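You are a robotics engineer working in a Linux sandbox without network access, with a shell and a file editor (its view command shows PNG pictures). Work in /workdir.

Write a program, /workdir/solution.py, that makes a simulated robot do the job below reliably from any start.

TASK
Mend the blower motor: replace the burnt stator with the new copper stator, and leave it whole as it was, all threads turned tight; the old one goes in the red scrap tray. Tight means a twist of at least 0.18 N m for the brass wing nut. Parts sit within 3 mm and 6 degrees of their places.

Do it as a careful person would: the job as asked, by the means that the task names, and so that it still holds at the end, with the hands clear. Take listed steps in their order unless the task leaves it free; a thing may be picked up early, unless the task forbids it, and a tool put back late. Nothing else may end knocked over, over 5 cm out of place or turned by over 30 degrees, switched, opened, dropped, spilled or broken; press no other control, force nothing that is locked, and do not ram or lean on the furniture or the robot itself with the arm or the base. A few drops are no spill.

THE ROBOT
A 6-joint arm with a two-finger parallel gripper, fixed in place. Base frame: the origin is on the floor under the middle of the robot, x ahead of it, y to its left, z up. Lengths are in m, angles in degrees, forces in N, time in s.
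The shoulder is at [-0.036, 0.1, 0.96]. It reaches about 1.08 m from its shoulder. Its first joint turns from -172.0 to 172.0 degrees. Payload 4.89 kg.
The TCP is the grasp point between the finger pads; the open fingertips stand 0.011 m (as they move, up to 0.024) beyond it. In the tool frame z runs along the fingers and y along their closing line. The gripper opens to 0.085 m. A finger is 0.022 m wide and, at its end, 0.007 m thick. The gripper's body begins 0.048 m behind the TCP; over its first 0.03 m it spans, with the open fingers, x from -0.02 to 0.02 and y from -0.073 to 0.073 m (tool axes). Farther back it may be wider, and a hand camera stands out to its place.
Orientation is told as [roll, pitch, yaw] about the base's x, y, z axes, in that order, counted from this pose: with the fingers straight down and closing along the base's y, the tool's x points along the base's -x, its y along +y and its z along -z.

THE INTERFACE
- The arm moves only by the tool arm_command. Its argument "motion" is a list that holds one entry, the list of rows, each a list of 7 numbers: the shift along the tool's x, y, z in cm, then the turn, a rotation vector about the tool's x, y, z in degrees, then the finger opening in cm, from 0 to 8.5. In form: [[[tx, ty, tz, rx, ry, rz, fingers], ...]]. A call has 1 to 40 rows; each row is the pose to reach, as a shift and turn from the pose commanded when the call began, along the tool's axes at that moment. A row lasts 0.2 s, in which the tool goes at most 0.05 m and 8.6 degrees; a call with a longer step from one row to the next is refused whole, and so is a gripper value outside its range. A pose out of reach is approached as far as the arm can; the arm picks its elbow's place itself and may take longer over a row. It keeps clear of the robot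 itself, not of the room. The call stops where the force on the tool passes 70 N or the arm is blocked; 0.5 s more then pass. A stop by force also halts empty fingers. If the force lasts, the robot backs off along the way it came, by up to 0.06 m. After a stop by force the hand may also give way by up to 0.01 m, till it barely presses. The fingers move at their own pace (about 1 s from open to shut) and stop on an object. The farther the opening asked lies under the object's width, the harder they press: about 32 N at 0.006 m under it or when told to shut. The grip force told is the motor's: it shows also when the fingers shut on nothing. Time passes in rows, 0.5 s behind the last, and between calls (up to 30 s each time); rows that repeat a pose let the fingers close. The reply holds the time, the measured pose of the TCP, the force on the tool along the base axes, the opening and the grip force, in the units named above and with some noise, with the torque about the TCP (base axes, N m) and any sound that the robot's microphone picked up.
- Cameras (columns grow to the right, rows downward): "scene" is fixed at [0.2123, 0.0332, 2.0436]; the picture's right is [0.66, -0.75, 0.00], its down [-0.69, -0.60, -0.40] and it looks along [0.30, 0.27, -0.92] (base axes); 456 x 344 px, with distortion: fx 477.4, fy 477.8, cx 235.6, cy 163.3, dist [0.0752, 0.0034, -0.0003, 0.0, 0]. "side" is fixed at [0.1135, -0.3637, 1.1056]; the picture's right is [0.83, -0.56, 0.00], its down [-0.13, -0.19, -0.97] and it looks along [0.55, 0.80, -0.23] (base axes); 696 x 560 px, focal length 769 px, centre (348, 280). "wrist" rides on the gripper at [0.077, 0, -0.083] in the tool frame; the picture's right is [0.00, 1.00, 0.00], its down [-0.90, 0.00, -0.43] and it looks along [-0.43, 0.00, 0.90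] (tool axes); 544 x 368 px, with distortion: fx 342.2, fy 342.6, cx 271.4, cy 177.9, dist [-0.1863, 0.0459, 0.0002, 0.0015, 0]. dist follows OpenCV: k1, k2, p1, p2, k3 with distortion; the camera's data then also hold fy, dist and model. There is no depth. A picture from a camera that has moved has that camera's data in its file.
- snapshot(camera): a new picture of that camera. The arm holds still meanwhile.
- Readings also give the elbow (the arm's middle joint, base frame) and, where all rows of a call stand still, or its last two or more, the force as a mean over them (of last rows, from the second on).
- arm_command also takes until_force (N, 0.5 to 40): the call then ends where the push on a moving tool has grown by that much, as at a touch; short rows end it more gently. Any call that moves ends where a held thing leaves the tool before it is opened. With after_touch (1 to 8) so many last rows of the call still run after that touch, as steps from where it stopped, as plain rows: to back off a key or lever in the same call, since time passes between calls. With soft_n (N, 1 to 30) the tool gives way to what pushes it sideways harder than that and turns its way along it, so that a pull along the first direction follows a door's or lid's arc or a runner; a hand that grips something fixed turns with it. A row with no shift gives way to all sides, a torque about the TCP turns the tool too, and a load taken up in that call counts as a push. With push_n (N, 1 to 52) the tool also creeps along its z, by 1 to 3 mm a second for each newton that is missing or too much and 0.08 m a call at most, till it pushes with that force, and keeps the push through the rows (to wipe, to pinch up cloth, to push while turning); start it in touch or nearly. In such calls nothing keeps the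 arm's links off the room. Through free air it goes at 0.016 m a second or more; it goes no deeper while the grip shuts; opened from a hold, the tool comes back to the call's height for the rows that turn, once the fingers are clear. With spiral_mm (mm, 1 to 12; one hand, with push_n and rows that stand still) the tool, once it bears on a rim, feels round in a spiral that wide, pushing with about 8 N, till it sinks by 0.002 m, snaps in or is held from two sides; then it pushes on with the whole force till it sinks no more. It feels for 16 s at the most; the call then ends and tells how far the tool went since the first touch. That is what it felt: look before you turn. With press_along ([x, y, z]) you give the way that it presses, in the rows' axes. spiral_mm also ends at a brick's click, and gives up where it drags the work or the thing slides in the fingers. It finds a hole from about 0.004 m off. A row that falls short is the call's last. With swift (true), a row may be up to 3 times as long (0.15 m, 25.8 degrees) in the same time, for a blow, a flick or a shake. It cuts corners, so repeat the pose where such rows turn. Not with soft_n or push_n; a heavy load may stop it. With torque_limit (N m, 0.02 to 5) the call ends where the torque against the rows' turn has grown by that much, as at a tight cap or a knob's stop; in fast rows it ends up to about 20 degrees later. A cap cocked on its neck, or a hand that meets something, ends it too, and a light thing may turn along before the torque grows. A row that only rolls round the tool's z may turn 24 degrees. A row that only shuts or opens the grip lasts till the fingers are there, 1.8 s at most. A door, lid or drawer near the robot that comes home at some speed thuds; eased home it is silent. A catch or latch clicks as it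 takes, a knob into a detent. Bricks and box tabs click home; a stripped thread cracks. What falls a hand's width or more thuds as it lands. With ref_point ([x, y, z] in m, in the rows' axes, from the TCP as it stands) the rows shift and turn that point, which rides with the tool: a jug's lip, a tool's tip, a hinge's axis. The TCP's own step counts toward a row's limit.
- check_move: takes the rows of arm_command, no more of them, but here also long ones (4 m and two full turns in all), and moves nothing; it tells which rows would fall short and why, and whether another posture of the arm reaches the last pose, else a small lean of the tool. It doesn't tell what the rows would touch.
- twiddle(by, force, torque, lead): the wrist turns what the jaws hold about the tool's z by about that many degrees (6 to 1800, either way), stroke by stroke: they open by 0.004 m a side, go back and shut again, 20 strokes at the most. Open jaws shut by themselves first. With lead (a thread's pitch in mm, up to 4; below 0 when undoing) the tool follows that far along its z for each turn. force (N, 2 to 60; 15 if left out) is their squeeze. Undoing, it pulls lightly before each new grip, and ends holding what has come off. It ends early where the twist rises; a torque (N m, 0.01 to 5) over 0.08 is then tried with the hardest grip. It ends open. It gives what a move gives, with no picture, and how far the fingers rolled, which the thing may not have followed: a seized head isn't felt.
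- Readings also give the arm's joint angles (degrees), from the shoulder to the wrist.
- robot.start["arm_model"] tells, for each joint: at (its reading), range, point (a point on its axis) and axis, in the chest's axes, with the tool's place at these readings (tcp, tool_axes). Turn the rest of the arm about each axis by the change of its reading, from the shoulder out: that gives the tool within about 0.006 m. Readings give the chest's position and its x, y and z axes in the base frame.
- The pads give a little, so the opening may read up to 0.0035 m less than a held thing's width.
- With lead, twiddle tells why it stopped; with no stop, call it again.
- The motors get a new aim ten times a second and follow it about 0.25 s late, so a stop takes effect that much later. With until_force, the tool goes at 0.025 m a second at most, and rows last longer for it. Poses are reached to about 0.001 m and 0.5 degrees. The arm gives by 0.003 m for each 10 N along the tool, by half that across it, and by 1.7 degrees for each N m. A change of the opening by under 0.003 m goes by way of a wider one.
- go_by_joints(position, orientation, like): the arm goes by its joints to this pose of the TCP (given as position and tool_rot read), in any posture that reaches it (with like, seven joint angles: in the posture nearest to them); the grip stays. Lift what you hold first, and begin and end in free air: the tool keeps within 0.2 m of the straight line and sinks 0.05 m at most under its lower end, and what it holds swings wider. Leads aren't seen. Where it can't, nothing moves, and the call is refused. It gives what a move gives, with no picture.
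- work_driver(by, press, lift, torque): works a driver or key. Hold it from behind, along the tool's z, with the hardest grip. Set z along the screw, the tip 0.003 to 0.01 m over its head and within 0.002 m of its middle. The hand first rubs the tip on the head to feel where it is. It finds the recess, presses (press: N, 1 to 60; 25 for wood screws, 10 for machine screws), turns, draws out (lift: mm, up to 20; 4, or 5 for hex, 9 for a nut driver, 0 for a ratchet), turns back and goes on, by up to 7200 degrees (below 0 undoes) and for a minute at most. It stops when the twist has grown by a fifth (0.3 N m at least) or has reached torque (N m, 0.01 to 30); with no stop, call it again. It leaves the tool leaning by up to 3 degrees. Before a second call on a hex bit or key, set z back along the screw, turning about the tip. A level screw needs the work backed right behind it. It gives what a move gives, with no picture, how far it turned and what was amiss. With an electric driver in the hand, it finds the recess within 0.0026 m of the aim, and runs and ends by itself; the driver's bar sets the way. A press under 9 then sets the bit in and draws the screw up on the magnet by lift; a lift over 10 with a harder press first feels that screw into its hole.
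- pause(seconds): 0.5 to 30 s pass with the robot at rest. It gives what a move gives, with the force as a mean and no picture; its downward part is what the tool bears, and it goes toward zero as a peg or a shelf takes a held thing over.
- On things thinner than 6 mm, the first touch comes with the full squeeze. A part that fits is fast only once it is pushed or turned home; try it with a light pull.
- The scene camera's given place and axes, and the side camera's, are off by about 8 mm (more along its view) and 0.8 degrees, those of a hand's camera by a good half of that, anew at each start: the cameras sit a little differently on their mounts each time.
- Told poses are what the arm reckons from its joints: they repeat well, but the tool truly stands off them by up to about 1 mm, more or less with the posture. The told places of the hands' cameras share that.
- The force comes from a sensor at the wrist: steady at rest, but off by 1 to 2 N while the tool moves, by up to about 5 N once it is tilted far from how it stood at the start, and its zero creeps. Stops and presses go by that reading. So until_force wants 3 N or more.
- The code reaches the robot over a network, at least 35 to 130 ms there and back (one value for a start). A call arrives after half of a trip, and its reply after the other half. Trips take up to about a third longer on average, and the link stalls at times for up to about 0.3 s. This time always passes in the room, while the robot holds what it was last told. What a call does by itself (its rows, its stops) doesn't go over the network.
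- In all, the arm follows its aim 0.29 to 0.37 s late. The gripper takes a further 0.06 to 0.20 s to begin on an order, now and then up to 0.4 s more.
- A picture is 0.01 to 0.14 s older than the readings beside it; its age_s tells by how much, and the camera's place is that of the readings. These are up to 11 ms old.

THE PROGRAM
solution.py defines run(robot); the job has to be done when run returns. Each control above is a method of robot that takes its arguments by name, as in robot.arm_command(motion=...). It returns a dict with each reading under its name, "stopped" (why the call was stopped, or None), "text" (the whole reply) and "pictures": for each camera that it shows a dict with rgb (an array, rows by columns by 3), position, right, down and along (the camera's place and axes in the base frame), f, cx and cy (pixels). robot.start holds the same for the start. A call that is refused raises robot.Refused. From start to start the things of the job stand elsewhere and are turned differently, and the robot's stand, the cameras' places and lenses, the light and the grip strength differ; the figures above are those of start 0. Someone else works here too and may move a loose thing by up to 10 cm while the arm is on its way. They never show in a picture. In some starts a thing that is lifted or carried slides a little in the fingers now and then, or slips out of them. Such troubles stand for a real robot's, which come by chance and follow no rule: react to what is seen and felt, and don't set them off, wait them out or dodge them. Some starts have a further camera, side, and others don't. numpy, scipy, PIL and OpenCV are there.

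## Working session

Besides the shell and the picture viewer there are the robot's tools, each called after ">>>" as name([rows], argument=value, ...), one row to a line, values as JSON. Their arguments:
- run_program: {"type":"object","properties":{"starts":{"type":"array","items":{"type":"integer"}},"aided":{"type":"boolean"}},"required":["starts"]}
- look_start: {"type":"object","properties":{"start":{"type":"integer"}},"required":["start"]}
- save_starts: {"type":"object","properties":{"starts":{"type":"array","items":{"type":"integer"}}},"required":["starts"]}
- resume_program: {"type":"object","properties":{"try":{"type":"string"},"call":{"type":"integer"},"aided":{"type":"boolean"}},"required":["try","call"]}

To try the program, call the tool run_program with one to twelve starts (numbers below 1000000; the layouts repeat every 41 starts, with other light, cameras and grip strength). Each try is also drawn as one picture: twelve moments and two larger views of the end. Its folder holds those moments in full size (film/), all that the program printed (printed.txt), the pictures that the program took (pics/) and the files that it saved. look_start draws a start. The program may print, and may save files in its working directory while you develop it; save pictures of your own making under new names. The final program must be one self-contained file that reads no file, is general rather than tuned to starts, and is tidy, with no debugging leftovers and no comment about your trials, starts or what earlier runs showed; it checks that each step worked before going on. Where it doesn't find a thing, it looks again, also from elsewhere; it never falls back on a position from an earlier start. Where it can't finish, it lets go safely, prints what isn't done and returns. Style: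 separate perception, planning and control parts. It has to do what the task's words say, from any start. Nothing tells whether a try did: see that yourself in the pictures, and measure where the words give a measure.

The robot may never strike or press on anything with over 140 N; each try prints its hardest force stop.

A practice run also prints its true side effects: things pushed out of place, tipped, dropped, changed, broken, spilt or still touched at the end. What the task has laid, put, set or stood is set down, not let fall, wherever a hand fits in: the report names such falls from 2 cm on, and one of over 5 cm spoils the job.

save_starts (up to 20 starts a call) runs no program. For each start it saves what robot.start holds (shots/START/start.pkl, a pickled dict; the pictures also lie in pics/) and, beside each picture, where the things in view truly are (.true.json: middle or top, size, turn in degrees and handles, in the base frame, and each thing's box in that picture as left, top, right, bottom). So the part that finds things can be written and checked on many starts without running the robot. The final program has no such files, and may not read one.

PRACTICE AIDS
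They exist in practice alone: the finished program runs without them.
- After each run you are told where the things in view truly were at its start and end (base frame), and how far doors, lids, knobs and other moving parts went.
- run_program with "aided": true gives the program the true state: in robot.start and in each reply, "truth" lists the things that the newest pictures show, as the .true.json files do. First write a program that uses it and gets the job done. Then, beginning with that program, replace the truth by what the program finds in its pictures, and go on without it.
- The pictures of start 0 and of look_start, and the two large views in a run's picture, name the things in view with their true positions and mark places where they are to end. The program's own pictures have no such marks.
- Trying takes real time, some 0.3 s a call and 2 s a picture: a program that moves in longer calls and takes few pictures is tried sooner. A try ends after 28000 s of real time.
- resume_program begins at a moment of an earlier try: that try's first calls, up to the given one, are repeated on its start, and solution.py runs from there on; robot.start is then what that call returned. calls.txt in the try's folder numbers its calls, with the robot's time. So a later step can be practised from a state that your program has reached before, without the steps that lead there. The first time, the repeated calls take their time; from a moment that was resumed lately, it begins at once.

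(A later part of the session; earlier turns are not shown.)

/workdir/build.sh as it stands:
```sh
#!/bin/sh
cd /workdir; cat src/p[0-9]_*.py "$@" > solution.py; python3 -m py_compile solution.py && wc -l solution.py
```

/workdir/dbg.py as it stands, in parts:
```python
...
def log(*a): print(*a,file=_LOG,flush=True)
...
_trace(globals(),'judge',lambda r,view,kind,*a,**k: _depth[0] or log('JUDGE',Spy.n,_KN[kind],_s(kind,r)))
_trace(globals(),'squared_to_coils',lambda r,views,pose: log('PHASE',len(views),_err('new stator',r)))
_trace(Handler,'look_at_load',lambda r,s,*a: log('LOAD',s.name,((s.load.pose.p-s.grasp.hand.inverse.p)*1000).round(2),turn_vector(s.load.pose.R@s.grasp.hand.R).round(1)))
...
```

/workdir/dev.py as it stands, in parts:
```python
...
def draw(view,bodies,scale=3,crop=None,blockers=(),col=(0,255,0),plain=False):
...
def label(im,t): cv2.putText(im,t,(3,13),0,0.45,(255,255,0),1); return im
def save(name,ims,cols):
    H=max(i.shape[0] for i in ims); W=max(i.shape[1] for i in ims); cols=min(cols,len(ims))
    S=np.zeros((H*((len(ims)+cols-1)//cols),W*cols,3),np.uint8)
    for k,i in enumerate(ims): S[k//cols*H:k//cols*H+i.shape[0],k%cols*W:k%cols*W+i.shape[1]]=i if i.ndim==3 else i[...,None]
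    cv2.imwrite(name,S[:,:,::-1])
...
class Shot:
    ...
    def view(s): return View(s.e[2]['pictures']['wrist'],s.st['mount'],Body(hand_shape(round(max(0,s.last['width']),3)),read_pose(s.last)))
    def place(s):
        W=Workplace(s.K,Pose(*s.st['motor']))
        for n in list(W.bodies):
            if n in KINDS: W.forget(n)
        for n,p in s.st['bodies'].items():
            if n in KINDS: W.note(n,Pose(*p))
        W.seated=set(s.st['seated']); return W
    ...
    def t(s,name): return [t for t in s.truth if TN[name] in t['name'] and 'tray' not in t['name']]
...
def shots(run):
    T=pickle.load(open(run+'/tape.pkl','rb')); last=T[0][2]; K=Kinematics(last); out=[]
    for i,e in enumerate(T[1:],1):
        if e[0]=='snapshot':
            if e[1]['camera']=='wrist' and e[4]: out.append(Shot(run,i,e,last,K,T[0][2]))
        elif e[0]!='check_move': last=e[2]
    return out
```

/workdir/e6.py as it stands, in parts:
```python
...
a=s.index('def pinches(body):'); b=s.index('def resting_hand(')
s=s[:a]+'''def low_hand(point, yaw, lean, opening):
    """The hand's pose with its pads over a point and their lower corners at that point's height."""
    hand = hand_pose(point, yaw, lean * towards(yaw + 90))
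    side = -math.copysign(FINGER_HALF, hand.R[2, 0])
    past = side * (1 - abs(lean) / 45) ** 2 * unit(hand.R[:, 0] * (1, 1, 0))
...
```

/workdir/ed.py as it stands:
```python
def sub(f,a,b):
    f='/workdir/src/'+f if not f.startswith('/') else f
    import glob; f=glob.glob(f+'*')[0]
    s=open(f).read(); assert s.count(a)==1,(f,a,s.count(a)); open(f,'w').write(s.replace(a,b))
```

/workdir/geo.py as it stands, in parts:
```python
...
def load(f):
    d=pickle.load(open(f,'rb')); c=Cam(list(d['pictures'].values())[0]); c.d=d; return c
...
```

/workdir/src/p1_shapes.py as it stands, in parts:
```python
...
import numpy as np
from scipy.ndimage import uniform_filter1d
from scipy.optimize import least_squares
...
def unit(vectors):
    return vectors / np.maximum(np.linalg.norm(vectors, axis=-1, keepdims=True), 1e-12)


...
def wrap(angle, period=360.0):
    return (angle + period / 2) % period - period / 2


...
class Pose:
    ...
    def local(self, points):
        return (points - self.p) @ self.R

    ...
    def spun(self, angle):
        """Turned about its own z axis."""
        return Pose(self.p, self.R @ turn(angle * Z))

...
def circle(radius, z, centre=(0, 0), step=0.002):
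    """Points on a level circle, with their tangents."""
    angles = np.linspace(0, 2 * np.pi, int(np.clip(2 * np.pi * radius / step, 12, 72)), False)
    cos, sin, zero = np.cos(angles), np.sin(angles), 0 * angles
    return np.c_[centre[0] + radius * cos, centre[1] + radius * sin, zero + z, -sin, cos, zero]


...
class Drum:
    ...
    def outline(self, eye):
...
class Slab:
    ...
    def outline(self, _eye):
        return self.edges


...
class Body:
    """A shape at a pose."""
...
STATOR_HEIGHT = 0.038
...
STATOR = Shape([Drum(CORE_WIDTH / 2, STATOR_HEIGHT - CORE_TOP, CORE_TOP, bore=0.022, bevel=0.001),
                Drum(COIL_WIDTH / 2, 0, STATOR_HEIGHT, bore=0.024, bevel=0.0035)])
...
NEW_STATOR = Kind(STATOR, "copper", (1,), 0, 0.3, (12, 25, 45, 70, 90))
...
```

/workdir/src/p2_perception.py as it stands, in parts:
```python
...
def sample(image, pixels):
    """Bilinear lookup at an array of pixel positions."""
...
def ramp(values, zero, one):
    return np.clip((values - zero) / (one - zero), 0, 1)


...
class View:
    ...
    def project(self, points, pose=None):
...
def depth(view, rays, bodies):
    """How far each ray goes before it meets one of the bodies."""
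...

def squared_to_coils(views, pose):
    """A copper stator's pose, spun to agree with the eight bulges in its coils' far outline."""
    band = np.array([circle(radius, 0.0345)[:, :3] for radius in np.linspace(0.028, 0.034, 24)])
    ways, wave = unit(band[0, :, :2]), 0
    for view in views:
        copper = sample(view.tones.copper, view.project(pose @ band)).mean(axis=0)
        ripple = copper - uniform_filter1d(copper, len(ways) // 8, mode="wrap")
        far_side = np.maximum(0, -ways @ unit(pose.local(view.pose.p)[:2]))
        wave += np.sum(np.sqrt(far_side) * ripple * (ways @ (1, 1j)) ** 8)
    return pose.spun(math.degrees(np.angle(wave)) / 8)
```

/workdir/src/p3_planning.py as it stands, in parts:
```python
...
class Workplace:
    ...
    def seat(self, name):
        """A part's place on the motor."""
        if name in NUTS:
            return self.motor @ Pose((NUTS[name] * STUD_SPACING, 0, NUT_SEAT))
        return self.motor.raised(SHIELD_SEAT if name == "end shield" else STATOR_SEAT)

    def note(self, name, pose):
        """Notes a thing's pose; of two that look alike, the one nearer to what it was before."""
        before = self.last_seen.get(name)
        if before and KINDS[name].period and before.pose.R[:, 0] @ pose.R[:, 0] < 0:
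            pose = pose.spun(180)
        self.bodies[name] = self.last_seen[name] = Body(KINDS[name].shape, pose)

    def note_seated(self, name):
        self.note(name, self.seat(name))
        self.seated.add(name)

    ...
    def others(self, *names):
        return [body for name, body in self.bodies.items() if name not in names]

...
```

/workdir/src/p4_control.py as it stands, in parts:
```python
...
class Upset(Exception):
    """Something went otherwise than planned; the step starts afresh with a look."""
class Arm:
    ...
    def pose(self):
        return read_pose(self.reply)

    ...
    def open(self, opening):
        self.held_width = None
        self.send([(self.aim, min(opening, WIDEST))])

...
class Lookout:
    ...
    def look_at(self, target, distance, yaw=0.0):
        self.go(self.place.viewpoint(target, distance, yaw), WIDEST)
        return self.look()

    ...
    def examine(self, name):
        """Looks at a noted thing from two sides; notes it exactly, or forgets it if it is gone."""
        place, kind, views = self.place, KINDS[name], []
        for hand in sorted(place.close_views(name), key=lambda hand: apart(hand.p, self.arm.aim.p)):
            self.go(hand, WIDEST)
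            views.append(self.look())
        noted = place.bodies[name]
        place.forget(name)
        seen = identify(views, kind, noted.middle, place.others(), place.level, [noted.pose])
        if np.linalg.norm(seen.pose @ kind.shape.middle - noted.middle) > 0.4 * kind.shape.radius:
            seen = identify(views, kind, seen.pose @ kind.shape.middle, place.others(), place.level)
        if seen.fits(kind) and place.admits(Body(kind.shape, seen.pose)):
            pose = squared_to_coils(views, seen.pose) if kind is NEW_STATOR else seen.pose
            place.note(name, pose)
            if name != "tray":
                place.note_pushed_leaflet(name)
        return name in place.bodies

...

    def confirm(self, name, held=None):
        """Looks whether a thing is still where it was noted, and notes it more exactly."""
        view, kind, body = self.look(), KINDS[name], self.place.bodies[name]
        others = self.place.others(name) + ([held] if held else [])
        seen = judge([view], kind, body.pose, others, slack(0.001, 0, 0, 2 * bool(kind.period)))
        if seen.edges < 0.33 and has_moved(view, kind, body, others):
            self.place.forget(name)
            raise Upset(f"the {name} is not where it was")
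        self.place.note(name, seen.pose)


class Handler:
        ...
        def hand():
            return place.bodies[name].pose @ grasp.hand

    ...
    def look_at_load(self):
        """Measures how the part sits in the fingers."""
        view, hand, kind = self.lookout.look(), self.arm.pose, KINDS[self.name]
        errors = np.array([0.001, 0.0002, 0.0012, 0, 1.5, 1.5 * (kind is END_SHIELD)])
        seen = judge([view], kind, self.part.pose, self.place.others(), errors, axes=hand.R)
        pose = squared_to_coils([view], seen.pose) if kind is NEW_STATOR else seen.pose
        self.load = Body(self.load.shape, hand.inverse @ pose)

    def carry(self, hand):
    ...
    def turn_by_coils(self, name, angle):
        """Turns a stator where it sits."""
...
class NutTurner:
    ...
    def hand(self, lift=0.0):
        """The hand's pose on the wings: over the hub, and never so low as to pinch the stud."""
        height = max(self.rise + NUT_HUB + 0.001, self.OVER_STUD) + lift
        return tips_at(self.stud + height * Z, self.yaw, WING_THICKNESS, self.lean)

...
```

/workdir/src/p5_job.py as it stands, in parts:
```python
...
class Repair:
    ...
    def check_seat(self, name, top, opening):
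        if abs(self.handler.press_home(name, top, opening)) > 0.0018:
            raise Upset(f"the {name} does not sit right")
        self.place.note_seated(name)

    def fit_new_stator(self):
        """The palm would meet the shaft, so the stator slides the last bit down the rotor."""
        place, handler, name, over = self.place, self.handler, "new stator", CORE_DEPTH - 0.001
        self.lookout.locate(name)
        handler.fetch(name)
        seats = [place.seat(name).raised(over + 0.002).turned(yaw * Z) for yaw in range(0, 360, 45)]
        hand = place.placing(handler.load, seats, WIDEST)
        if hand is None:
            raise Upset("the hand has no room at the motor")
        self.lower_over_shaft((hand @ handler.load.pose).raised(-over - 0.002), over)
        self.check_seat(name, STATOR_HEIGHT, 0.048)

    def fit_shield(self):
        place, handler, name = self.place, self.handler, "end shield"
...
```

>>> run_program(starts=[106,99,68,105,107,108,109,110,111,95], aided=true)

```text
start 106: the program ran to its end; ended at 526 s after 222 calls; force stops 0; side effects: none; picture: runs/043_start106/film.png
truly, at the start (base frame, m): new copper stator middle [0.801, 0.398, 0.754], turned -94.0 degrees; motor rotor middle [0.73, 0.53, 0.818], turned -90.0 degrees; motor end shield middle [0.73, 0.53, 0.821], turned -90.0 degrees; brass wing nut middle [0.73, 0.577, 0.837], turned -90.0 degrees; brass wing nut middle [0.73, 0.483, 0.837], turned -90.0 degrees; burnt stator middle [0.73, 0.53, 0.797], turned -90.0 degrees; motor scrap top [0.661, 0.376, 0.739], turned -116.0 degrees
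truly, at the end (base frame, m): new copper stator middle [0.73, 0.53, 0.797], turned -94.0 degrees; motor rotor middle [0.73, 0.53, 0.818], turned -90.0 degrees; white thrust collar middle [0.73, 0.53, 0.812], turned -90.0 degrees; motor end shield middle [0.583, 0.628, 0.755], turned -90.0 degrees; brass wing nut middle [0.663, 0.668, 0.743], turned -90.0 degrees; brass wing nut middle [0.613, 0.528, 0.743], turned 150.0 degrees; burnt stator middle [0.66, 0.377, 0.758], turned -116.0 degrees; motor scrap top [0.661, 0.376, 0.739], turned -116.0 degrees; red scrap tray middle [0.661, 0.376, 0.749], turned -116.0 degrees; rotor block middle [0.815, 0.695, 0.747], turned -90.0 degrees; blower motor leaflet middle [0.965, 0.556, 0.868], turned -90.0 degrees
calls 222 t 526.2 cpu 10

start 99: the program ran to its end; ended at 537 s after 223 calls; force stops 0; side effects: none; picture: runs/043_start99/film.png
truly, at the start (base frame, m): new copper stator middle [0.603, 0.293, 0.754], turned 122.0 degrees; motor rotor middle [0.68, 0.43, 0.818], turned -90.0 degrees; motor end shield middle [0.68, 0.43, 0.821], turned -90.0 degrees; brass wing nut middle [0.68, 0.477, 0.837], turned -90.0 degrees; brass wing nut middle [0.68, 0.383, 0.837], turned -90.0 degrees; burnt stator middle [0.68, 0.43, 0.797], turned -90.0 degrees; motor scrap top [0.737, 0.254, 0.739], turned -97.0 degrees
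truly, at the end (base frame, m): new copper stator middle [0.68, 0.43, 0.797], turned 142.0 degrees; motor rotor middle [0.68, 0.43, 0.818], turned -90.0 degrees; white thrust collar middle [0.68, 0.43, 0.812], turned -90.0 degrees; motor end shield middle [0.542, 0.49, 0.755], turned -90.0 degrees; brass wing nut middle [0.672, 0.58, 0.743], turned 90.0 degrees; brass wing nut middle [0.562, 0.4, 0.743], turned 90.0 degrees; burnt stator middle [0.738, 0.255, 0.758], turned -127.0 degrees; motor scrap top [0.737, 0.254, 0.739], turned -97.0 degrees; red scrap tray middle [0.737, 0.254, 0.749], turned -97.0 degrees; rotor block middle [0.765, 0.595, 0.747], turned -90.0 degrees; blower motor leaflet middle [0.924, 0.419, 0.868], turned -89.0 degrees
calls 223 t 536.6 cpu 10

start 68: the program ran to its end; ended at 544 s after 223 calls; force stops 0; side effects: none; picture: runs/043_start68/film.png
truly, at the start (base frame, m): new copper stator middle [0.645, 0.457, 0.754], turned 69.0 degrees; motor rotor middle [0.68, 0.58, 0.818], turned -90.0 degrees; motor end shield middle [0.68, 0.58, 0.821], turned -90.0 degrees; brass wing nut middle [0.68, 0.627, 0.837], turned -90.0 degrees; brass wing nut middle [0.68, 0.533, 0.837], turned -90.0 degrees; burnt stator middle [0.68, 0.58, 0.797], turned -90.0 degrees; motor scrap top [0.617, 0.283, 0.739], turned -88.0 degrees; green lead middle [0.58, 0.085, 0.738]; red scrap tray middle [0.617, 0.283, 0.749], turned -88.0 degrees; green plug middle [0.677, 0.111, 0.741], turned -90.0 degrees; green plug middle [0.677, 0.059, 0.741], turned -90.0 degrees; red lead middle [0.579, -0.055, 0.738]; red plug middle [0.677, -0.029, 0.741], turned -90.0 degrees
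truly, at the end (base frame, m): new copper stator middle [0.68, 0.58, 0.797], turned 97.0 degrees; motor rotor middle [0.68, 0.58, 0.818], turned -91.0 degrees; white thrust collar middle [0.68, 0.58, 0.812], turned -92.0 degrees; motor end shield middle [0.541, 0.715, 0.755], turned -90.0 degrees; brass wing nut middle [0.56, 0.625, 0.743], turned 90.0 degrees; brass wing nut middle [0.56, 0.535, 0.743], turned -90.0 degrees; burnt stator middle [0.617, 0.283, 0.758], turned -118.0 degrees; motor scrap top [0.617, 0.283, 0.739], turned -88.0 degrees; rotor block middle [0.765, 0.745, 0.747], turned -90.0 degrees; blower motor leaflet middle [0.93, 0.566, 0.868], turned -89.0 degrees; red scrap tray middle [0.617, 0.283, 0.749], turned -88.0 degrees
calls 223 t 543.6 cpu 10

start 105: the program ran to its end; ended at 533 s after 230 calls; force stops 0; side effects: none; picture: runs/043_start105/film.png
truly, at the start (base frame, m): new copper stator middle [0.72, 0.382, 0.754], turned -71.0 degrees; motor rotor middle [0.68, 0.53, 0.818], turned -90.0 degrees; motor end shield middle [0.68, 0.53, 0.821], turned -90.0 degrees; brass wing nut middle [0.68, 0.577, 0.837], turned -90.0 degrees; brass wing nut middle [0.68, 0.483, 0.837], turned -90.0 degrees; burnt stator middle [0.68, 0.53, 0.797], turned -90.0 degrees; motor scrap top [0.699, 0.243, 0.739], turned -77.0 degrees; green lead middle [0.58, 0.035, 0.738]; red lead middle [0.579, -0.105, 0.738]; green plug middle [0.677, 0.009, 0.741], turned -90.0 degrees; red plug middle [0.677, -0.079, 0.741], turned -90.0 degrees; green plug middle [0.677, 0.061, 0.741], turned -90.0 degrees; red plug middle [0.677, -0.131, 0.741], turned -90.0 degrees; red scrap tray middle [0.699, 0.243, 0.749], turned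 -77.0 degrees
truly, at the end (base frame, m): new copper stator middle [0.68, 0.53, 0.797], turned -63.0 degrees; motor rotor middle [0.68, 0.53, 0.818], turned -90.0 degrees; white thrust collar middle [0.68, 0.53, 0.812], turned -90.0 degrees; motor end shield middle [0.542, 0.574, 0.755], turned -90.0 degrees; brass wing nut middle [0.662, 0.673, 0.743], turned 90.0 degrees; brass wing nut middle [0.563, 0.483, 0.743], turned 89.0 degrees; burnt stator middle [0.699, 0.244, 0.758], turned -122.0 degrees; motor scrap top [0.699, 0.243, 0.739], turned -77.0 degrees; rotor block middle [0.765, 0.695, 0.747], turned -90.0 degrees; blower motor leaflet middle [0.925, 0.542, 0.868], turned -92.0 degrees; red scrap tray middle [0.699, 0.243, 0.749], turned -77.0 degrees
calls 230 t 533.4 cpu 10

start 107: the program ran to its end; ended at 513 s after 218 calls; force stops 0; side effects: none; picture: runs/043_start107/film.png
truly, at the start (base frame, m): new copper stator middle [0.738, 0.452, 0.754], turned -139.0 degrees; motor rotor middle [0.68, 0.58, 0.818], turned -90.0 degrees; motor end shield middle [0.68, 0.58, 0.821], turned -90.0 degrees; brass wing nut middle [0.68, 0.627, 0.837], turned -90.0 degrees; brass wing nut middle [0.68, 0.533, 0.837], turned -90.0 degrees; burnt stator middle [0.68, 0.58, 0.797], turned -90.0 degrees; motor scrap top [0.581, 0.307, 0.739], turned -115.0 degrees
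truly, at the end (base frame, m): new copper stator middle [0.68, 0.58, 0.797], turned -136.0 degrees; motor rotor middle [0.68, 0.58, 0.818], turned -90.0 degrees; white thrust collar middle [0.68, 0.58, 0.812], turned -90.0 degrees; motor end shield middle [0.545, 0.624, 0.755], turned -90.0 degrees; brass wing nut middle [0.615, 0.714, 0.743], turned -90.0 degrees; brass wing nut middle [0.555, 0.533, 0.743], turned -90.0 degrees; burnt stator middle [0.581, 0.307, 0.758], turned -115.0 degrees; motor scrap top [0.581, 0.307, 0.739], turned -115.0 degrees; rotor block middle [0.765, 0.745, 0.747], turned -90.0 degrees; blower motor leaflet middle [0.939, 0.553, 0.868], turned -89.0 degrees; red scrap tray middle [0.581, 0.307, 0.749], turned -115.0 degrees
calls 218 t 513.3 cpu 10

start 108: the program ran to its end; ended at 538 s after 221 calls; force stops 0; side effects: none; picture: runs/043_start108/film.png
truly, at the start (base frame, m): new copper stator middle [0.673, 0.456, 0.754], turned 65.0 degrees; motor rotor middle [0.73, 0.58, 0.818], turned -90.0 degrees; motor end shield middle [0.73, 0.58, 0.821], turned -90.0 degrees; brass wing nut middle [0.73, 0.627, 0.837], turned -90.0 degrees; brass wing nut middle [0.73, 0.533, 0.837], turned -90.0 degrees; burnt stator middle [0.73, 0.58, 0.797], turned -90.0 degrees; motor scrap top [0.726, 0.3, 0.739], turned -71.0 degrees
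truly, at the end (base frame, m): new copper stator middle [0.73, 0.58, 0.797], turned 73.0 degrees; motor rotor middle [0.73, 0.58, 0.818], turned -90.0 degrees; white thrust collar middle [0.73, 0.58, 0.812], turned -90.0 degrees; motor end shield middle [0.596, 0.718, 0.755], turned -90.0 degrees; brass wing nut middle [0.605, 0.628, 0.743], turned 90.0 degrees; brass wing nut middle [0.606, 0.537, 0.743], turned -90.0 degrees; burnt stator middle [0.726, 0.3, 0.758], turned -116.0 degrees; motor scrap top [0.726, 0.3, 0.739], turned -71.0 degrees; rotor block middle [0.815, 0.745, 0.747], turned -90.0 degrees; blower motor leaflet middle [0.98, 0.522, 0.868], turned -90.0 degrees; red scrap tray middle [0.726, 0.3, 0.749], turned -71.0 degrees
calls 221 t 538.3 cpu 10

start 109: the program ran to its end; ended at 562 s after 227 calls; force stops 0; side effects: none; picture: runs/043_start109/film.png
truly, at the start (base frame, m): new copper stator middle [0.645, 0.457, 0.754], turned 69.0 degrees; motor rotor middle [0.68, 0.58, 0.818], turned -90.0 degrees; motor end shield middle [0.68, 0.58, 0.821], turned -90.0 degrees; brass wing nut middle [0.68, 0.627, 0.837], turned -90.0 degrees; brass wing nut middle [0.68, 0.533, 0.837], turned -90.0 degrees; burnt stator middle [0.68, 0.58, 0.797], turned -90.0 degrees; motor scrap top [0.617, 0.283, 0.739], turned -88.0 degrees; red scrap tray middle [0.617, 0.283, 0.749], turned -88.0 degrees
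truly, at the end (base frame, m): new copper stator middle [0.68, 0.58, 0.797], turned 78.0 degrees; motor rotor middle [0.68, 0.58, 0.818], turned -90.0 degrees; white thrust collar middle [0.68, 0.58, 0.812], turned -90.0 degrees; motor end shield middle [0.545, 0.716, 0.755], turned -90.0 degrees; brass wing nut middle [0.556, 0.626, 0.743], turned 90.0 degrees; brass wing nut middle [0.555, 0.536, 0.743], turned 90.0 degrees; burnt stator middle [0.617, 0.284, 0.758], turned -118.0 degrees; motor scrap top [0.617, 0.283, 0.739], turned -88.0 degrees; rotor block middle [0.765, 0.745, 0.747], turned -90.0 degrees; blower motor leaflet middle [0.93, 0.566, 0.868], turned -89.0 degrees; red scrap tray middle [0.617, 0.283, 0.749], turned -88.0 degrees
calls 227 t 561.5 cpu 10

start 110: the program ran to its end; ended at 524 s after 226 calls; force stops 0; side effects: none; picture: runs/043_start110/film.png
truly, at the start (base frame, m): new copper stator middle [0.097, -0.583, 0.754], turned 15.0 degrees; motor rotor middle [0.29, -0.53, 0.818], turned -135.0 degrees; motor end shield middle [0.29, -0.53, 0.821], turned -135.0 degrees; brass wing nut middle [0.323, -0.497, 0.837], turned -135.0 degrees; brass wing nut middle [0.257, -0.564, 0.837], turned -135.0 degrees; burnt stator middle [0.29, -0.53, 0.797], turned -135.0 degrees; motor scrap top [0.148, -0.743, 0.739], turned 125.0 degrees; red scrap tray middle [0.148, -0.743, 0.749], turned 125.0 degrees; green lead middle [-0.131, -0.809, 0.738]; green plug middle [-0.044, -0.86, 0.741], turned -135.0 degrees
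truly, at the end (base frame, m): new copper stator middle [0.29, -0.53, 0.797], turned 19.0 degrees; motor rotor middle [0.29, -0.53, 0.818], turned -135.0 degrees; white thrust collar middle [0.29, -0.53, 0.812], turned -135.0 degrees; motor end shield middle [0.234, -0.401, 0.755], turned -135.0 degrees; brass wing nut middle [0.383, -0.422, 0.743], turned -135.0 degrees; brass wing nut middle [0.173, -0.472, 0.743], turned 45.0 degrees; burnt stator middle [0.148, -0.743, 0.758], turned -145.0 degrees; motor scrap top [0.148, -0.743, 0.739], turned 125.0 degrees; rotor block middle [0.467, -0.474, 0.747], turned -135.0 degrees; blower motor leaflet middle [0.497, -0.678, 0.868], turned -134.0 degrees; red scrap tray middle [0.148, -0.743, 0.749], turned 125.0 degrees
calls 226 t 524.0 cpu 10

start 111: the program ran to its end; ended at 511 s after 215 calls; force stops 0; side effects: none; picture: runs/043_start111/film.png
truly, at the start (base frame, m): new copper stator middle [0.764, 0.392, 0.754], turned 104.0 degrees; motor rotor middle [0.73, 0.53, 0.818], turned -90.0 degrees; motor end shield middle [0.73, 0.53, 0.821], turned -90.0 degrees; brass wing nut middle [0.73, 0.577, 0.837], turned -90.0 degrees; brass wing nut middle [0.73, 0.483, 0.837], turned -90.0 degrees; burnt stator middle [0.73, 0.53, 0.797], turned -90.0 degrees; motor scrap top [0.731, 0.254, 0.739], turned -87.0 degrees
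truly, at the end (base frame, m): new copper stator middle [0.73, 0.53, 0.797], turned 124.0 degrees; motor rotor middle [0.73, 0.53, 0.818], turned -90.0 degrees; white thrust collar middle [0.73, 0.53, 0.812], turned -90.0 degrees; motor end shield middle [0.594, 0.577, 0.755], turned -90.0 degrees; brass wing nut middle [0.664, 0.667, 0.743], turned -90.0 degrees; brass wing nut middle [0.604, 0.487, 0.743], turned -90.0 degrees; burnt stator middle [0.731, 0.255, 0.758], turned -118.0 degrees; motor scrap top [0.731, 0.254, 0.739], turned -87.0 degrees; rotor block middle [0.815, 0.695, 0.747], turned -90.0 degrees; blower motor leaflet middle [0.968, 0.544, 0.868], turned -91.0 degrees; red scrap tray middle [0.731, 0.254, 0.749], turned -87.0 degrees
calls 215 t 511.0 cpu 10

start 95: the program ran to its end; ended at 505 s after 217 calls; force stops 0; side effects: none; picture: runs/043_start95/film.png
truly, at the start (base frame, m): new copper stator middle [0.859, 0.297, 0.754], turned 93.0 degrees; motor rotor middle [0.78, 0.43, 0.818], turned -90.0 degrees; motor end shield middle [0.78, 0.43, 0.821], turned -90.0 degrees; brass wing nut middle [0.78, 0.477, 0.837], turned -90.0 degrees; brass wing nut middle [0.78, 0.383, 0.837], turned -90.0 degrees; burnt stator middle [0.78, 0.43, 0.797], turned -90.0 degrees; motor scrap top [0.662, 0.241, 0.739], turned -75.0 degrees; red scrap tray middle [0.662, 0.241, 0.749], turned -75.0 degrees
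truly, at the end (base frame, m): new copper stator middle [0.78, 0.43, 0.797], turned 149.0 degrees; motor rotor middle [0.78, 0.43, 0.818], turned -89.0 degrees; white thrust collar middle [0.78, 0.43, 0.812], turned -89.0 degrees; motor end shield middle [0.648, 0.483, 0.755], turned -86.0 degrees; brass wing nut middle [0.757, 0.573, 0.743], turned -90.0 degrees; brass wing nut middle [0.658, 0.393, 0.743], turned -90.0 degrees; burnt stator middle [0.663, 0.24, 0.758], turned -105.0 degrees; motor scrap top [0.662, 0.241, 0.739], turned -75.0 degrees; rotor block middle [0.865, 0.595, 0.747], turned -90.0 degrees; red scrap tray middle [0.662, 0.241, 0.749], turned -75.0 degrees; blower motor leaflet middle [1.031, 0.512, 0.868], turned -93.0 degrees
calls 217 t 505.2 cpu 10
```

```bash
cd /workdir; grep -h "^TURN\|UPSET" runs/043_start*/log.txt; cat > t70.py <<'EOF'
exec(open('dev.py').read())
S=[s for s in shots('runs/043_start106') if s.tag.startswith('V')][:5]+[s for s in shots('runs/043_start110') if s.tag.startswith('V')][:5]
ims=[]
for s in S:
    v=s.view(); W=s.place(); b=Body(STATOR,W.seat('new stator'))
    ims.append(label(draw(v,[b],scale=2,crop=100,plain=True),s.id+' '+s.tag))
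save('v/a.png',ims,5)
EOF
python3 t70.py
```

```text
TURN want -7.8 got -7.0 [0.68, 0.53, 0.797] [0.68, 0.53, 0.797] 0
TURN want -4.0 got -3.0 [0.68, 0.53, 0.797] [0.68, 0.53, 0.797] 0
TURN want -7.3 got -8.0 [0.68, 0.53, 0.797] [0.68, 0.53, 0.797] 0
TURN want 0.9 got 1.0 [0.73, 0.53, 0.797] [0.73, 0.53, 0.797] 0
TURN want -0.2 got 0.0 [0.73, 0.53, 0.797] [0.73, 0.53, 0.797] 0
TURN want -4.9 got -5.0 [0.73, 0.53, 0.797] [0.73, 0.53, 0.797] 0
TURN want 3.9 got 4.0 [0.68, 0.58, 0.797] [0.68, 0.58, 0.797] 0
TURN want -5.7 got -6.0 [0.68, 0.58, 0.797] [0.68, 0.58, 0.797] 0
TURN want 1.0 got 1.0 [0.68, 0.58, 0.797] [0.68, 0.58, 0.797] 0
TURN want -3.8 got -3.0 [0.73, 0.58, 0.797] [0.73, 0.58, 0.797] 0
TURN want -3.6 got -4.0 [0.73, 0.58, 0.797] [0.73, 0.58, 0.797] 0
TURN want -9.5 got -10.0 [0.73, 0.58, 0.797] [0.73, 0.58, 0.797] 0
TURN want -5.5 got -5.0 [0.68, 0.58, 0.797] [0.68, 0.58, 0.797] 0
TURN want -6.0 got -6.0 [0.68, 0.58, 0.797] [0.68, 0.58, 0.797] 0
TURN want -2.2 got -2.0 [0.68, 0.58, 0.797] [0.68, 0.58, 0.797] 0
TURN want -10.7 got -11.0 [0.29, -0.53, 0.797] [0.29, -0.53, 0.797] 0
TURN want -7.3 got -7.0 [0.29, -0.53, 0.797] [0.29, -0.53, 0.797] 0
TURN want -5.6 got -6.0 [0.29, -0.53, 0.797] [0.29, -0.53, 0.797] 0
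TURN want -8.7 got -9.0 [0.73, 0.53, 0.797] [0.73, 0.529, 0.797] 0
TURN want 8.2 got 9.0 [0.73, 0.529, 0.797] [0.73, 0.529, 0.797] 0
TURN want -11.5 got -11.0 [0.73, 0.529, 0.797] [0.73, 0.53, 0.797] 0
TURN want -4.7 got -4.0 [0.68, 0.58, 0.797] [0.68, 0.58, 0.797] 0
TURN want 2.1 got 2.0 [0.68, 0.58, 0.797] [0.68, 0.58, 0.797] 0
TURN want 8.6 got 8.0 [0.68, 0.58, 0.797] [0.68, 0.58, 0.797] 0
TURN want 4.0 got 4.0 [0.78, 0.43, 0.797] [0.78, 0.43, 0.797] 0
TURN want -3.8 got -4.0 [0.78, 0.43, 0.797] [0.78, 0.43, 0.797] 0
TURN want 11.7 got 12.0 [0.78, 0.43, 0.797] [0.78, 0.43, 0.797] 0
TURN want 7.5 got 8.0 [0.68, 0.43, 0.797] [0.68, 0.43, 0.797] 0
TURN want -6.2 got -6.0 [0.68, 0.43, 0.797] [0.68, 0.43, 0.797] 0
TURN want 3.8 got 4.0 [0.68, 0.43, 0.797] [0.68, 0.43, 0.797] 0
```

View /workdir/v/a.png

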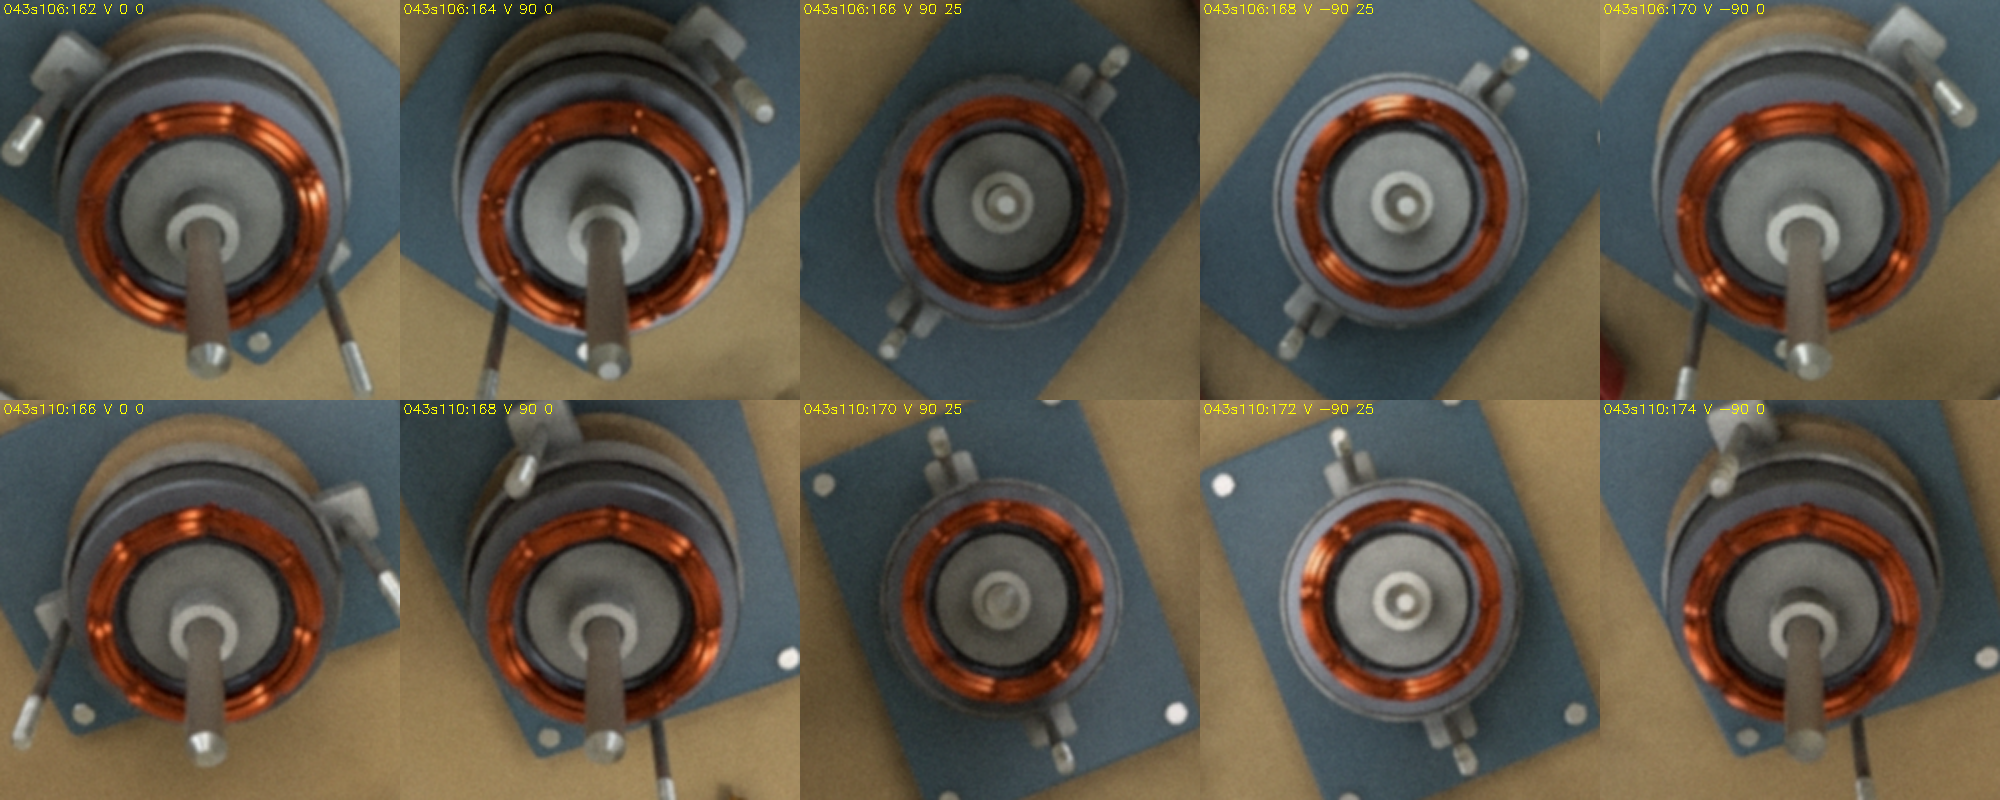

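```bash
cd /workdir; cat > t71.py <<'EOF'
exec(open('dev.py').read())
G=[]
for run in sorted(glob.glob('runs/043_start*')):
    S=[s for s in shots(run) if s.tag.startswith('V')]
    for k in range(0,len(S),5):
        W=S[k].place(); P=W.seat('new stator'); true=wrap(S[k].t('new stator')[0]['yaw']-P.yaw,45)
        G.append((S[k].id,[s.view() for s in S[k:k+5]],P,true,W.others('new stator')))
def est(views,pose,others,mask=True,tone='copper',far=0.5,r0=0.028,r1=0.034,z=0.0345,acc=False,bias=0):
    band=np.array([circle(r,z)[:,:3] for r in np.linspace(r0,r1,24)]); ways,wave=unit(band[0,:,:2]),0
    for view in views:
        if tone=='copper': im=view.tones.copper
        else:
            lg=np.log(view.smooth+6); im=np.float32(ramp(lg[...,0]-lg[...,1],0.15,0.55))
        c=sample(im,view.project(pose@band))
        if acc: c=np.maximum.accumulate(c[::-1],axis=0)
        c=c.mean(0)
        rays=pose@band[12]-view.pose.p
        free=np.float64(depth(view,unit(rays),others)>np.linalg.norm(rays,axis=1))
        if mask:
            free=np.minimum(free,np.minimum(np.roll(free,1),np.roll(free,-1)))
            ripple=(c-uniform_filter1d(c*free,9,mode='wrap')/np.maximum(uniform_filter1d(free,9,mode='wrap'),1e-3))*free
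        else: ripple=c-uniform_filter1d(c,9,mode='wrap')
        f=np.maximum(0,-ways@unit(pose.local(view.pose.p)[:2]))**far if far else 1
        wave+=np.sum(f*ripple*(ways@(1,1j))**8)
    return math.degrees(np.angle(wave))/8
if __name__=='__main__':
  for idx in ((0,),(1,),(2,),(3,),(1,4),(0,1,4),(2,3)):
    for kw in (dict(mask=False),dict(),dict(tone='red'),dict(acc=True),dict(tone='red',acc=True),dict(far=0,mask=False),dict(far=0),dict(far=0,tone='red'),dict(far=0,acc=True),dict(far=0,tone='red',acc=True)):
        e=np.array([wrap(est([vs[i] for i in idx],P,O,**kw)-true,45) for id,vs,P,true,O in G])
        print(idx,kw,'%.2f sd %.2f'%(e.mean(),e.std()),np.sort(abs(e))[-3:].round(1))
EOF
python3 t71.py
```

```text
(0,) {'mask': False} -0.89 sd 10.01 [17.9 21.5 21.5]
(0,) {} -0.17 sd 1.53 [2.3 2.9 5.3]
(0,) {'tone': 'red'} 0.12 sd 0.99 [1.7 2.1 2.2]
(0,) {'acc': True} 0.05 sd 1.38 [2.3 2.3 2.9]
(0,) {'tone': 'red', 'acc': True} 0.16 sd 1.05 [2.  2.1 2.2]
(0,) {'far': 0, 'mask': False} -2.82 sd 10.81 [18.7 19.7 20.8]
(0,) {'far': 0} -3.03 sd 3.67 [ 9.6  9.6 11.6]
(0,) {'far': 0, 'tone': 'red'} -2.60 sd 3.96 [11.9 13.8 15.2]
(0,) {'far': 0, 'acc': True} -2.50 sd 3.38 [ 8.9  9.8 11.9]
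(0,) {'far': 0, 'tone': 'red', 'acc': True} -2.24 sd 3.65 [11.3 13.5 14. ]
(1,) {'mask': False} -1.23 sd 10.58 [18.7 19.8 20.3]
(1,) {} -0.79 sd 2.09 [3.9 4.9 6. ]
(1,) {'tone': 'red'} -0.02 sd 1.28 [2.1 2.2 3.3]
(1,) {'acc': True} -0.80 sd 2.06 [3.9 4.9 5.6]
(1,) {'tone': 'red', 'acc': True} -0.04 sd 1.31 [2.1 2.6 3.4]
(1,) {'far': 0, 'mask': False} 0.43 sd 8.17 [13.7 17.3 20.2]
(1,) {'far': 0} -0.38 sd 2.31 [3.8 4.1 6.7]
(1,) {'far': 0, 'tone': 'red'} -0.33 sd 1.67 [2.7 3.4 3.5]
(1,) {'far': 0, 'acc': True} -0.47 sd 2.40 [4.  4.1 7.6]
(1,) {'far': 0, 'tone': 'red', 'acc': True} -0.39 sd 1.69 [2.8 3.4 3.8]
(2,) {'mask': False} -1.96 sd 7.48 [15.7 17.  21.2]
(2,) {} -1.96 sd 7.48 [15.7 17.  21.2]
(2,) {'tone': 'red'} -3.38 sd 4.86 [10.3 10.3 11.9]
(2,) {'acc': True} -1.91 sd 6.82 [12.4 14.1 21.2]
(2,) {'tone': 'red', 'acc': True} -3.43 sd 4.77 [10.1 10.3 11.9]
(2,) {'far': 0, 'mask': False} -1.02 sd 2.74 [5.3 6.4 8. ]
(2,) {'far': 0} -1.02 sd 2.74 [5.3 6.4 8. ]
(2,) {'far': 0, 'tone': 'red'} -2.88 sd 2.80 [7.  8.3 8.4]
(2,) {'far': 0, 'acc': True} -1.23 sd 2.35 [4.5 5.3 6.4]
(2,) {'far': 0, 'tone': 'red', 'acc': True} -2.87 sd 2.80 [7.  8.3 8.4]
(3,) {'mask': False} -2.66 sd 10.76 [21.8 21.8 22.5]
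(3,) {} -2.66 sd 10.76 [21.8 21.8 22.5]
(3,) {'tone': 'red'} -2.68 sd 8.65 [21.5 22.  22.4]
(3,) {'acc': True} -1.98 sd 10.39 [21.6 21.7 22.2]
(3,) {'tone': 'red', 'acc': True} -2.09 sd 7.38 [19.  20.1 20.5]
(3,) {'far': 0, 'mask': False} 1.49 sd 14.86 [20.  21.4 22.1]
(3,) {'far': 0} 1.49 sd 14.86 [20.  21.4 22.1]
(3,) {'far': 0, 'tone': 'red'} -1.93 sd 14.20 [19.9 20.5 21.9]
(3,) {'far': 0, 'acc': True} 0.14 sd 14.62 [21.2 21.3 22.2]
(3,) {'far': 0, 'tone': 'red', 'acc': True} -2.72 sd 13.23 [19.3 20.5 21.6]
(1, 4) {'mask': False} 0.52 sd 10.61 [17.9 19.3 21.8]
(1, 4) {} -0.21 sd 0.83 [1.6 1.6 2. ]
(1, 4) {'tone': 'red'} -0.35 sd 0.99 [1.8 2.2 3. ]
(1, 4) {'acc': True} -0.36 sd 0.89 [1.7 1.9 2.2]
(1, 4) {'tone': 'red', 'acc': True} -0.41 sd 1.04 [1.9 2.3 3.1]
(1, 4) {'far': 0, 'mask': False} 0.58 sd 8.90 [19.3 19.9 21.5]
(1, 4) {'far': 0} 0.52 sd 1.17 [2.3 2.7 3.1]
(1, 4) {'far': 0, 'tone': 'red'} -0.69 sd 1.45 [2.9 3.1 4.4]
(1, 4) {'far': 0, 'acc': True} 0.27 sd 1.21 [2.3 2.4 3.2]
(1, 4) {'far': 0, 'tone': 'red', 'acc': True} -0.90 sd 1.58 [3.3 3.6 4.7]
(0, 1, 4) {'mask': False} 1.92 sd 10.23 [17.9 18.8 19.7]
(0, 1, 4) {} -0.17 sd 0.87 [1.6 1.7 1.7]
(0, 1, 4) {'tone': 'red'} -0.20 sd 0.76 [1.3 1.4 2. ]
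(0, 1, 4) {'acc': True} -0.19 sd 0.87 [1.6 1.7 1.9]
(0, 1, 4) {'tone': 'red', 'acc': True} -0.23 sd 0.79 [1.5 1.5 2.1]
(0, 1, 4) {'far': 0, 'mask': False} 0.70 sd 9.85 [18.3 18.8 20. ]
(0, 1, 4) {'far': 0} -0.45 sd 1.10 [2.4 3.1 3.3]
(0, 1, 4) {'far': 0, 'tone': 'red'} -1.10 sd 1.44 [3.2 3.3 4. ]
(0, 1, 4) {'far': 0, 'acc': True} -0.49 sd 1.09 [2.1 2.4 3.4]
(0, 1, 4) {'far': 0, 'tone': 'red', 'acc': True} -1.14 sd 1.40 [3.  3.1 4. ]
(2, 3) {'mask': False} -4.53 sd 8.77 [21.1 21.8 22.4]
(2, 3) {} -4.53 sd 8.77 [21.1 21.8 22.4]
(2, 3) {'tone': 'red'} -4.79 sd 5.59 [19.6 20.6 21.7]
(2, 3) {'acc': True} -4.09 sd 7.71 [21.4 22.2 22.4]
(2, 3) {'tone': 'red', 'acc': True} -3.39 sd 5.97 [16.2 20.2 21.7]
(2, 3) {'far': 0, 'mask': False} 2.61 sd 9.64 [18.8 19.1 19.2]
(2, 3) {'far': 0} 2.61 sd 9.64 [18.8 19.1 19.2]
(2, 3) {'far': 0, 'tone': 'red'} -1.72 sd 9.72 [21.3 21.5 22.2]
(2, 3) {'far': 0, 'acc': True} 1.99 sd 9.09 [18.1 19.3 19.4]
(2, 3) {'far': 0, 'tone': 'red', 'acc': True} -2.44 sd 8.89 [20.4 21.  22.4]
```

```bash
cd /workdir; python3 - <<'EOF'
from ed import sub
sub('p2','''def squared_to_coils(views, pose):
    """A copper stator's pose, spun to agree with the eight bulges in its coils' far outline."""
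    band = np.array([circle(radius, 0.0345)[:, :3] for radius in np.linspace(0.028, 0.034, 24)])
    ways, wave = unit(band[0, :, :2]), 0
    for view in views:
        copper = sample(view.tones.copper, view.project(pose @ band)).mean(axis=0)
        ripple = copper - uniform_filter1d(copper, len(ways) // 8, mode="wrap")
        far_side = np.maximum(0, -ways @ unit(pose.local(view.pose.p)[:2]))
        wave += np.sum(np.sqrt(far_side) * ripple * (ways @ (1, 1j)) ** 8)
    return pose.spun(math.degrees(np.angle(wave)) / 8)
''','''def squared_to_coils(views, pose, others):
    """A copper stator's pose, spun to agree with the eight bulges in its coils' far outline."""
    band = np.array([circle(radius, 0.0345)[:, :3] for radius in np.linspace(0.028, 0.034, 24)])
    ways, wave = unit(band[0, :, :2]), 0
    over_one_coil = partial(uniform_filter1d, size=len(ways) // 8, mode="wrap")
    for view in views:
        rays = pose @ band.mean(axis=0) - view.pose.p
        unhidden = depth(view, unit(rays), others) > np.linalg.norm(rays, axis=1)
        seen = minimum_filter1d(np.float64(unhidden), 3, mode="wrap")
        copper = sample(view.tones.copper, view.project(pose @ band)).mean(axis=0)
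        ripple = copper - over_one_coil(copper * seen) / np.maximum(over_one_coil(seen), 1e-3)
        far_side = np.maximum(0, -ways @ unit(pose.local(view.pose.p)[:2]))
        wave += np.sum(seen * np.sqrt(far_side) * ripple * (ways @ (1, 1j)) ** 8)
    return pose.spun(math.degrees(np.angle(wave)) / 8)
''')
sub('p1','import uniform_filter1d','import minimum_filter1d, uniform_filter1d')
sub('p4','''            pose = squared_to_coils(views, seen.pose) if kind is NEW_STATOR else seen.pose
            place.note(name, pose)
''','''            if kind is NEW_STATOR:
                seen.pose = squared_to_coils(views, seen.pose, place.others())
            place.note(name, seen.pose)
''')
sub('p4','''        pose = squared_to_coils([view], seen.pose) if kind is NEW_STATOR else seen.pose
        self.load = Body(self.load.shape, hand.inverse @ pose)
''','''        if kind is NEW_STATOR:
            seen.pose = squared_to_coils([view], seen.pose, self.place.others())
        self.load = Body(self.load.shape, hand.inverse @ seen.pose)
''')
sub('p4','''    def confirm(self, name, held=None):''','''    def coil_angle(self, name):
        """By how much the fitted stator's coils are turned from where the old ones lay."""
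        seat = self.place.seat(name)
        views = [self.look_at(seat @ (STATOR_HEIGHT * Z), 0.17, yaw) for yaw in (-90, 0, 90)]
        return wrap(squared_to_coils(views, seat, self.place.others(name)).yaw - seat.yaw)

    def confirm(self, name, held=None):''')
sub('p5','''    def fit_new_stator(self):''','''    def square_coils(self, name):
        """Turns the fitted stator until its coils lie as those of the old one did."""
        for allowed in (2.5, 2.5, 4, 6):
            angle = self.lookout.coil_angle(name)
            if abs(angle) < allowed:
                return
            self.handler.turn_by_coils(name, -angle)
            self.place.note_seated(name)
        raise Upset("the stator's coils do not come to lie right")

    def fit_new_stator(self):''')
sub('p5','''        self.check_seat(name, STATOR_HEIGHT, 0.048)
''','''        self.check_seat(name, STATOR_HEIGHT, 0.048)
        self.square_coils(name)
''')
sub('/workdir/dbg.py',"lambda r,views,pose: log('PHASE'","lambda r,views,pose,others: log('PHASE'")
EOF
cat > t72.py <<'EOF'
src=open('t71.py').read().split("def est")[0]; exec(src)
e=np.array([wrap(squared_to_coils([vs[i] for i in (0,1,4)],P,O).yaw-P.yaw-true,45) for id,vs,P,true,O in G]); print(e.mean().round(2),e.std().round(2),np.sort(abs(e))[-5:].round(1))
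EOF
python3 t72.py; ./build.sh; python3 lint.py; ./build.sh dbg.py
```

```text
-0.17 0.87 [1.5 1.5 1.6 1.7 1.7]
2179 solution.py
unused ['brass', 'burnt', 'run']
undefined set()
unused in outline ['_eye']
lines 2180 {100: 0, 105: 0, 110: 0}
2268 solution.py
```

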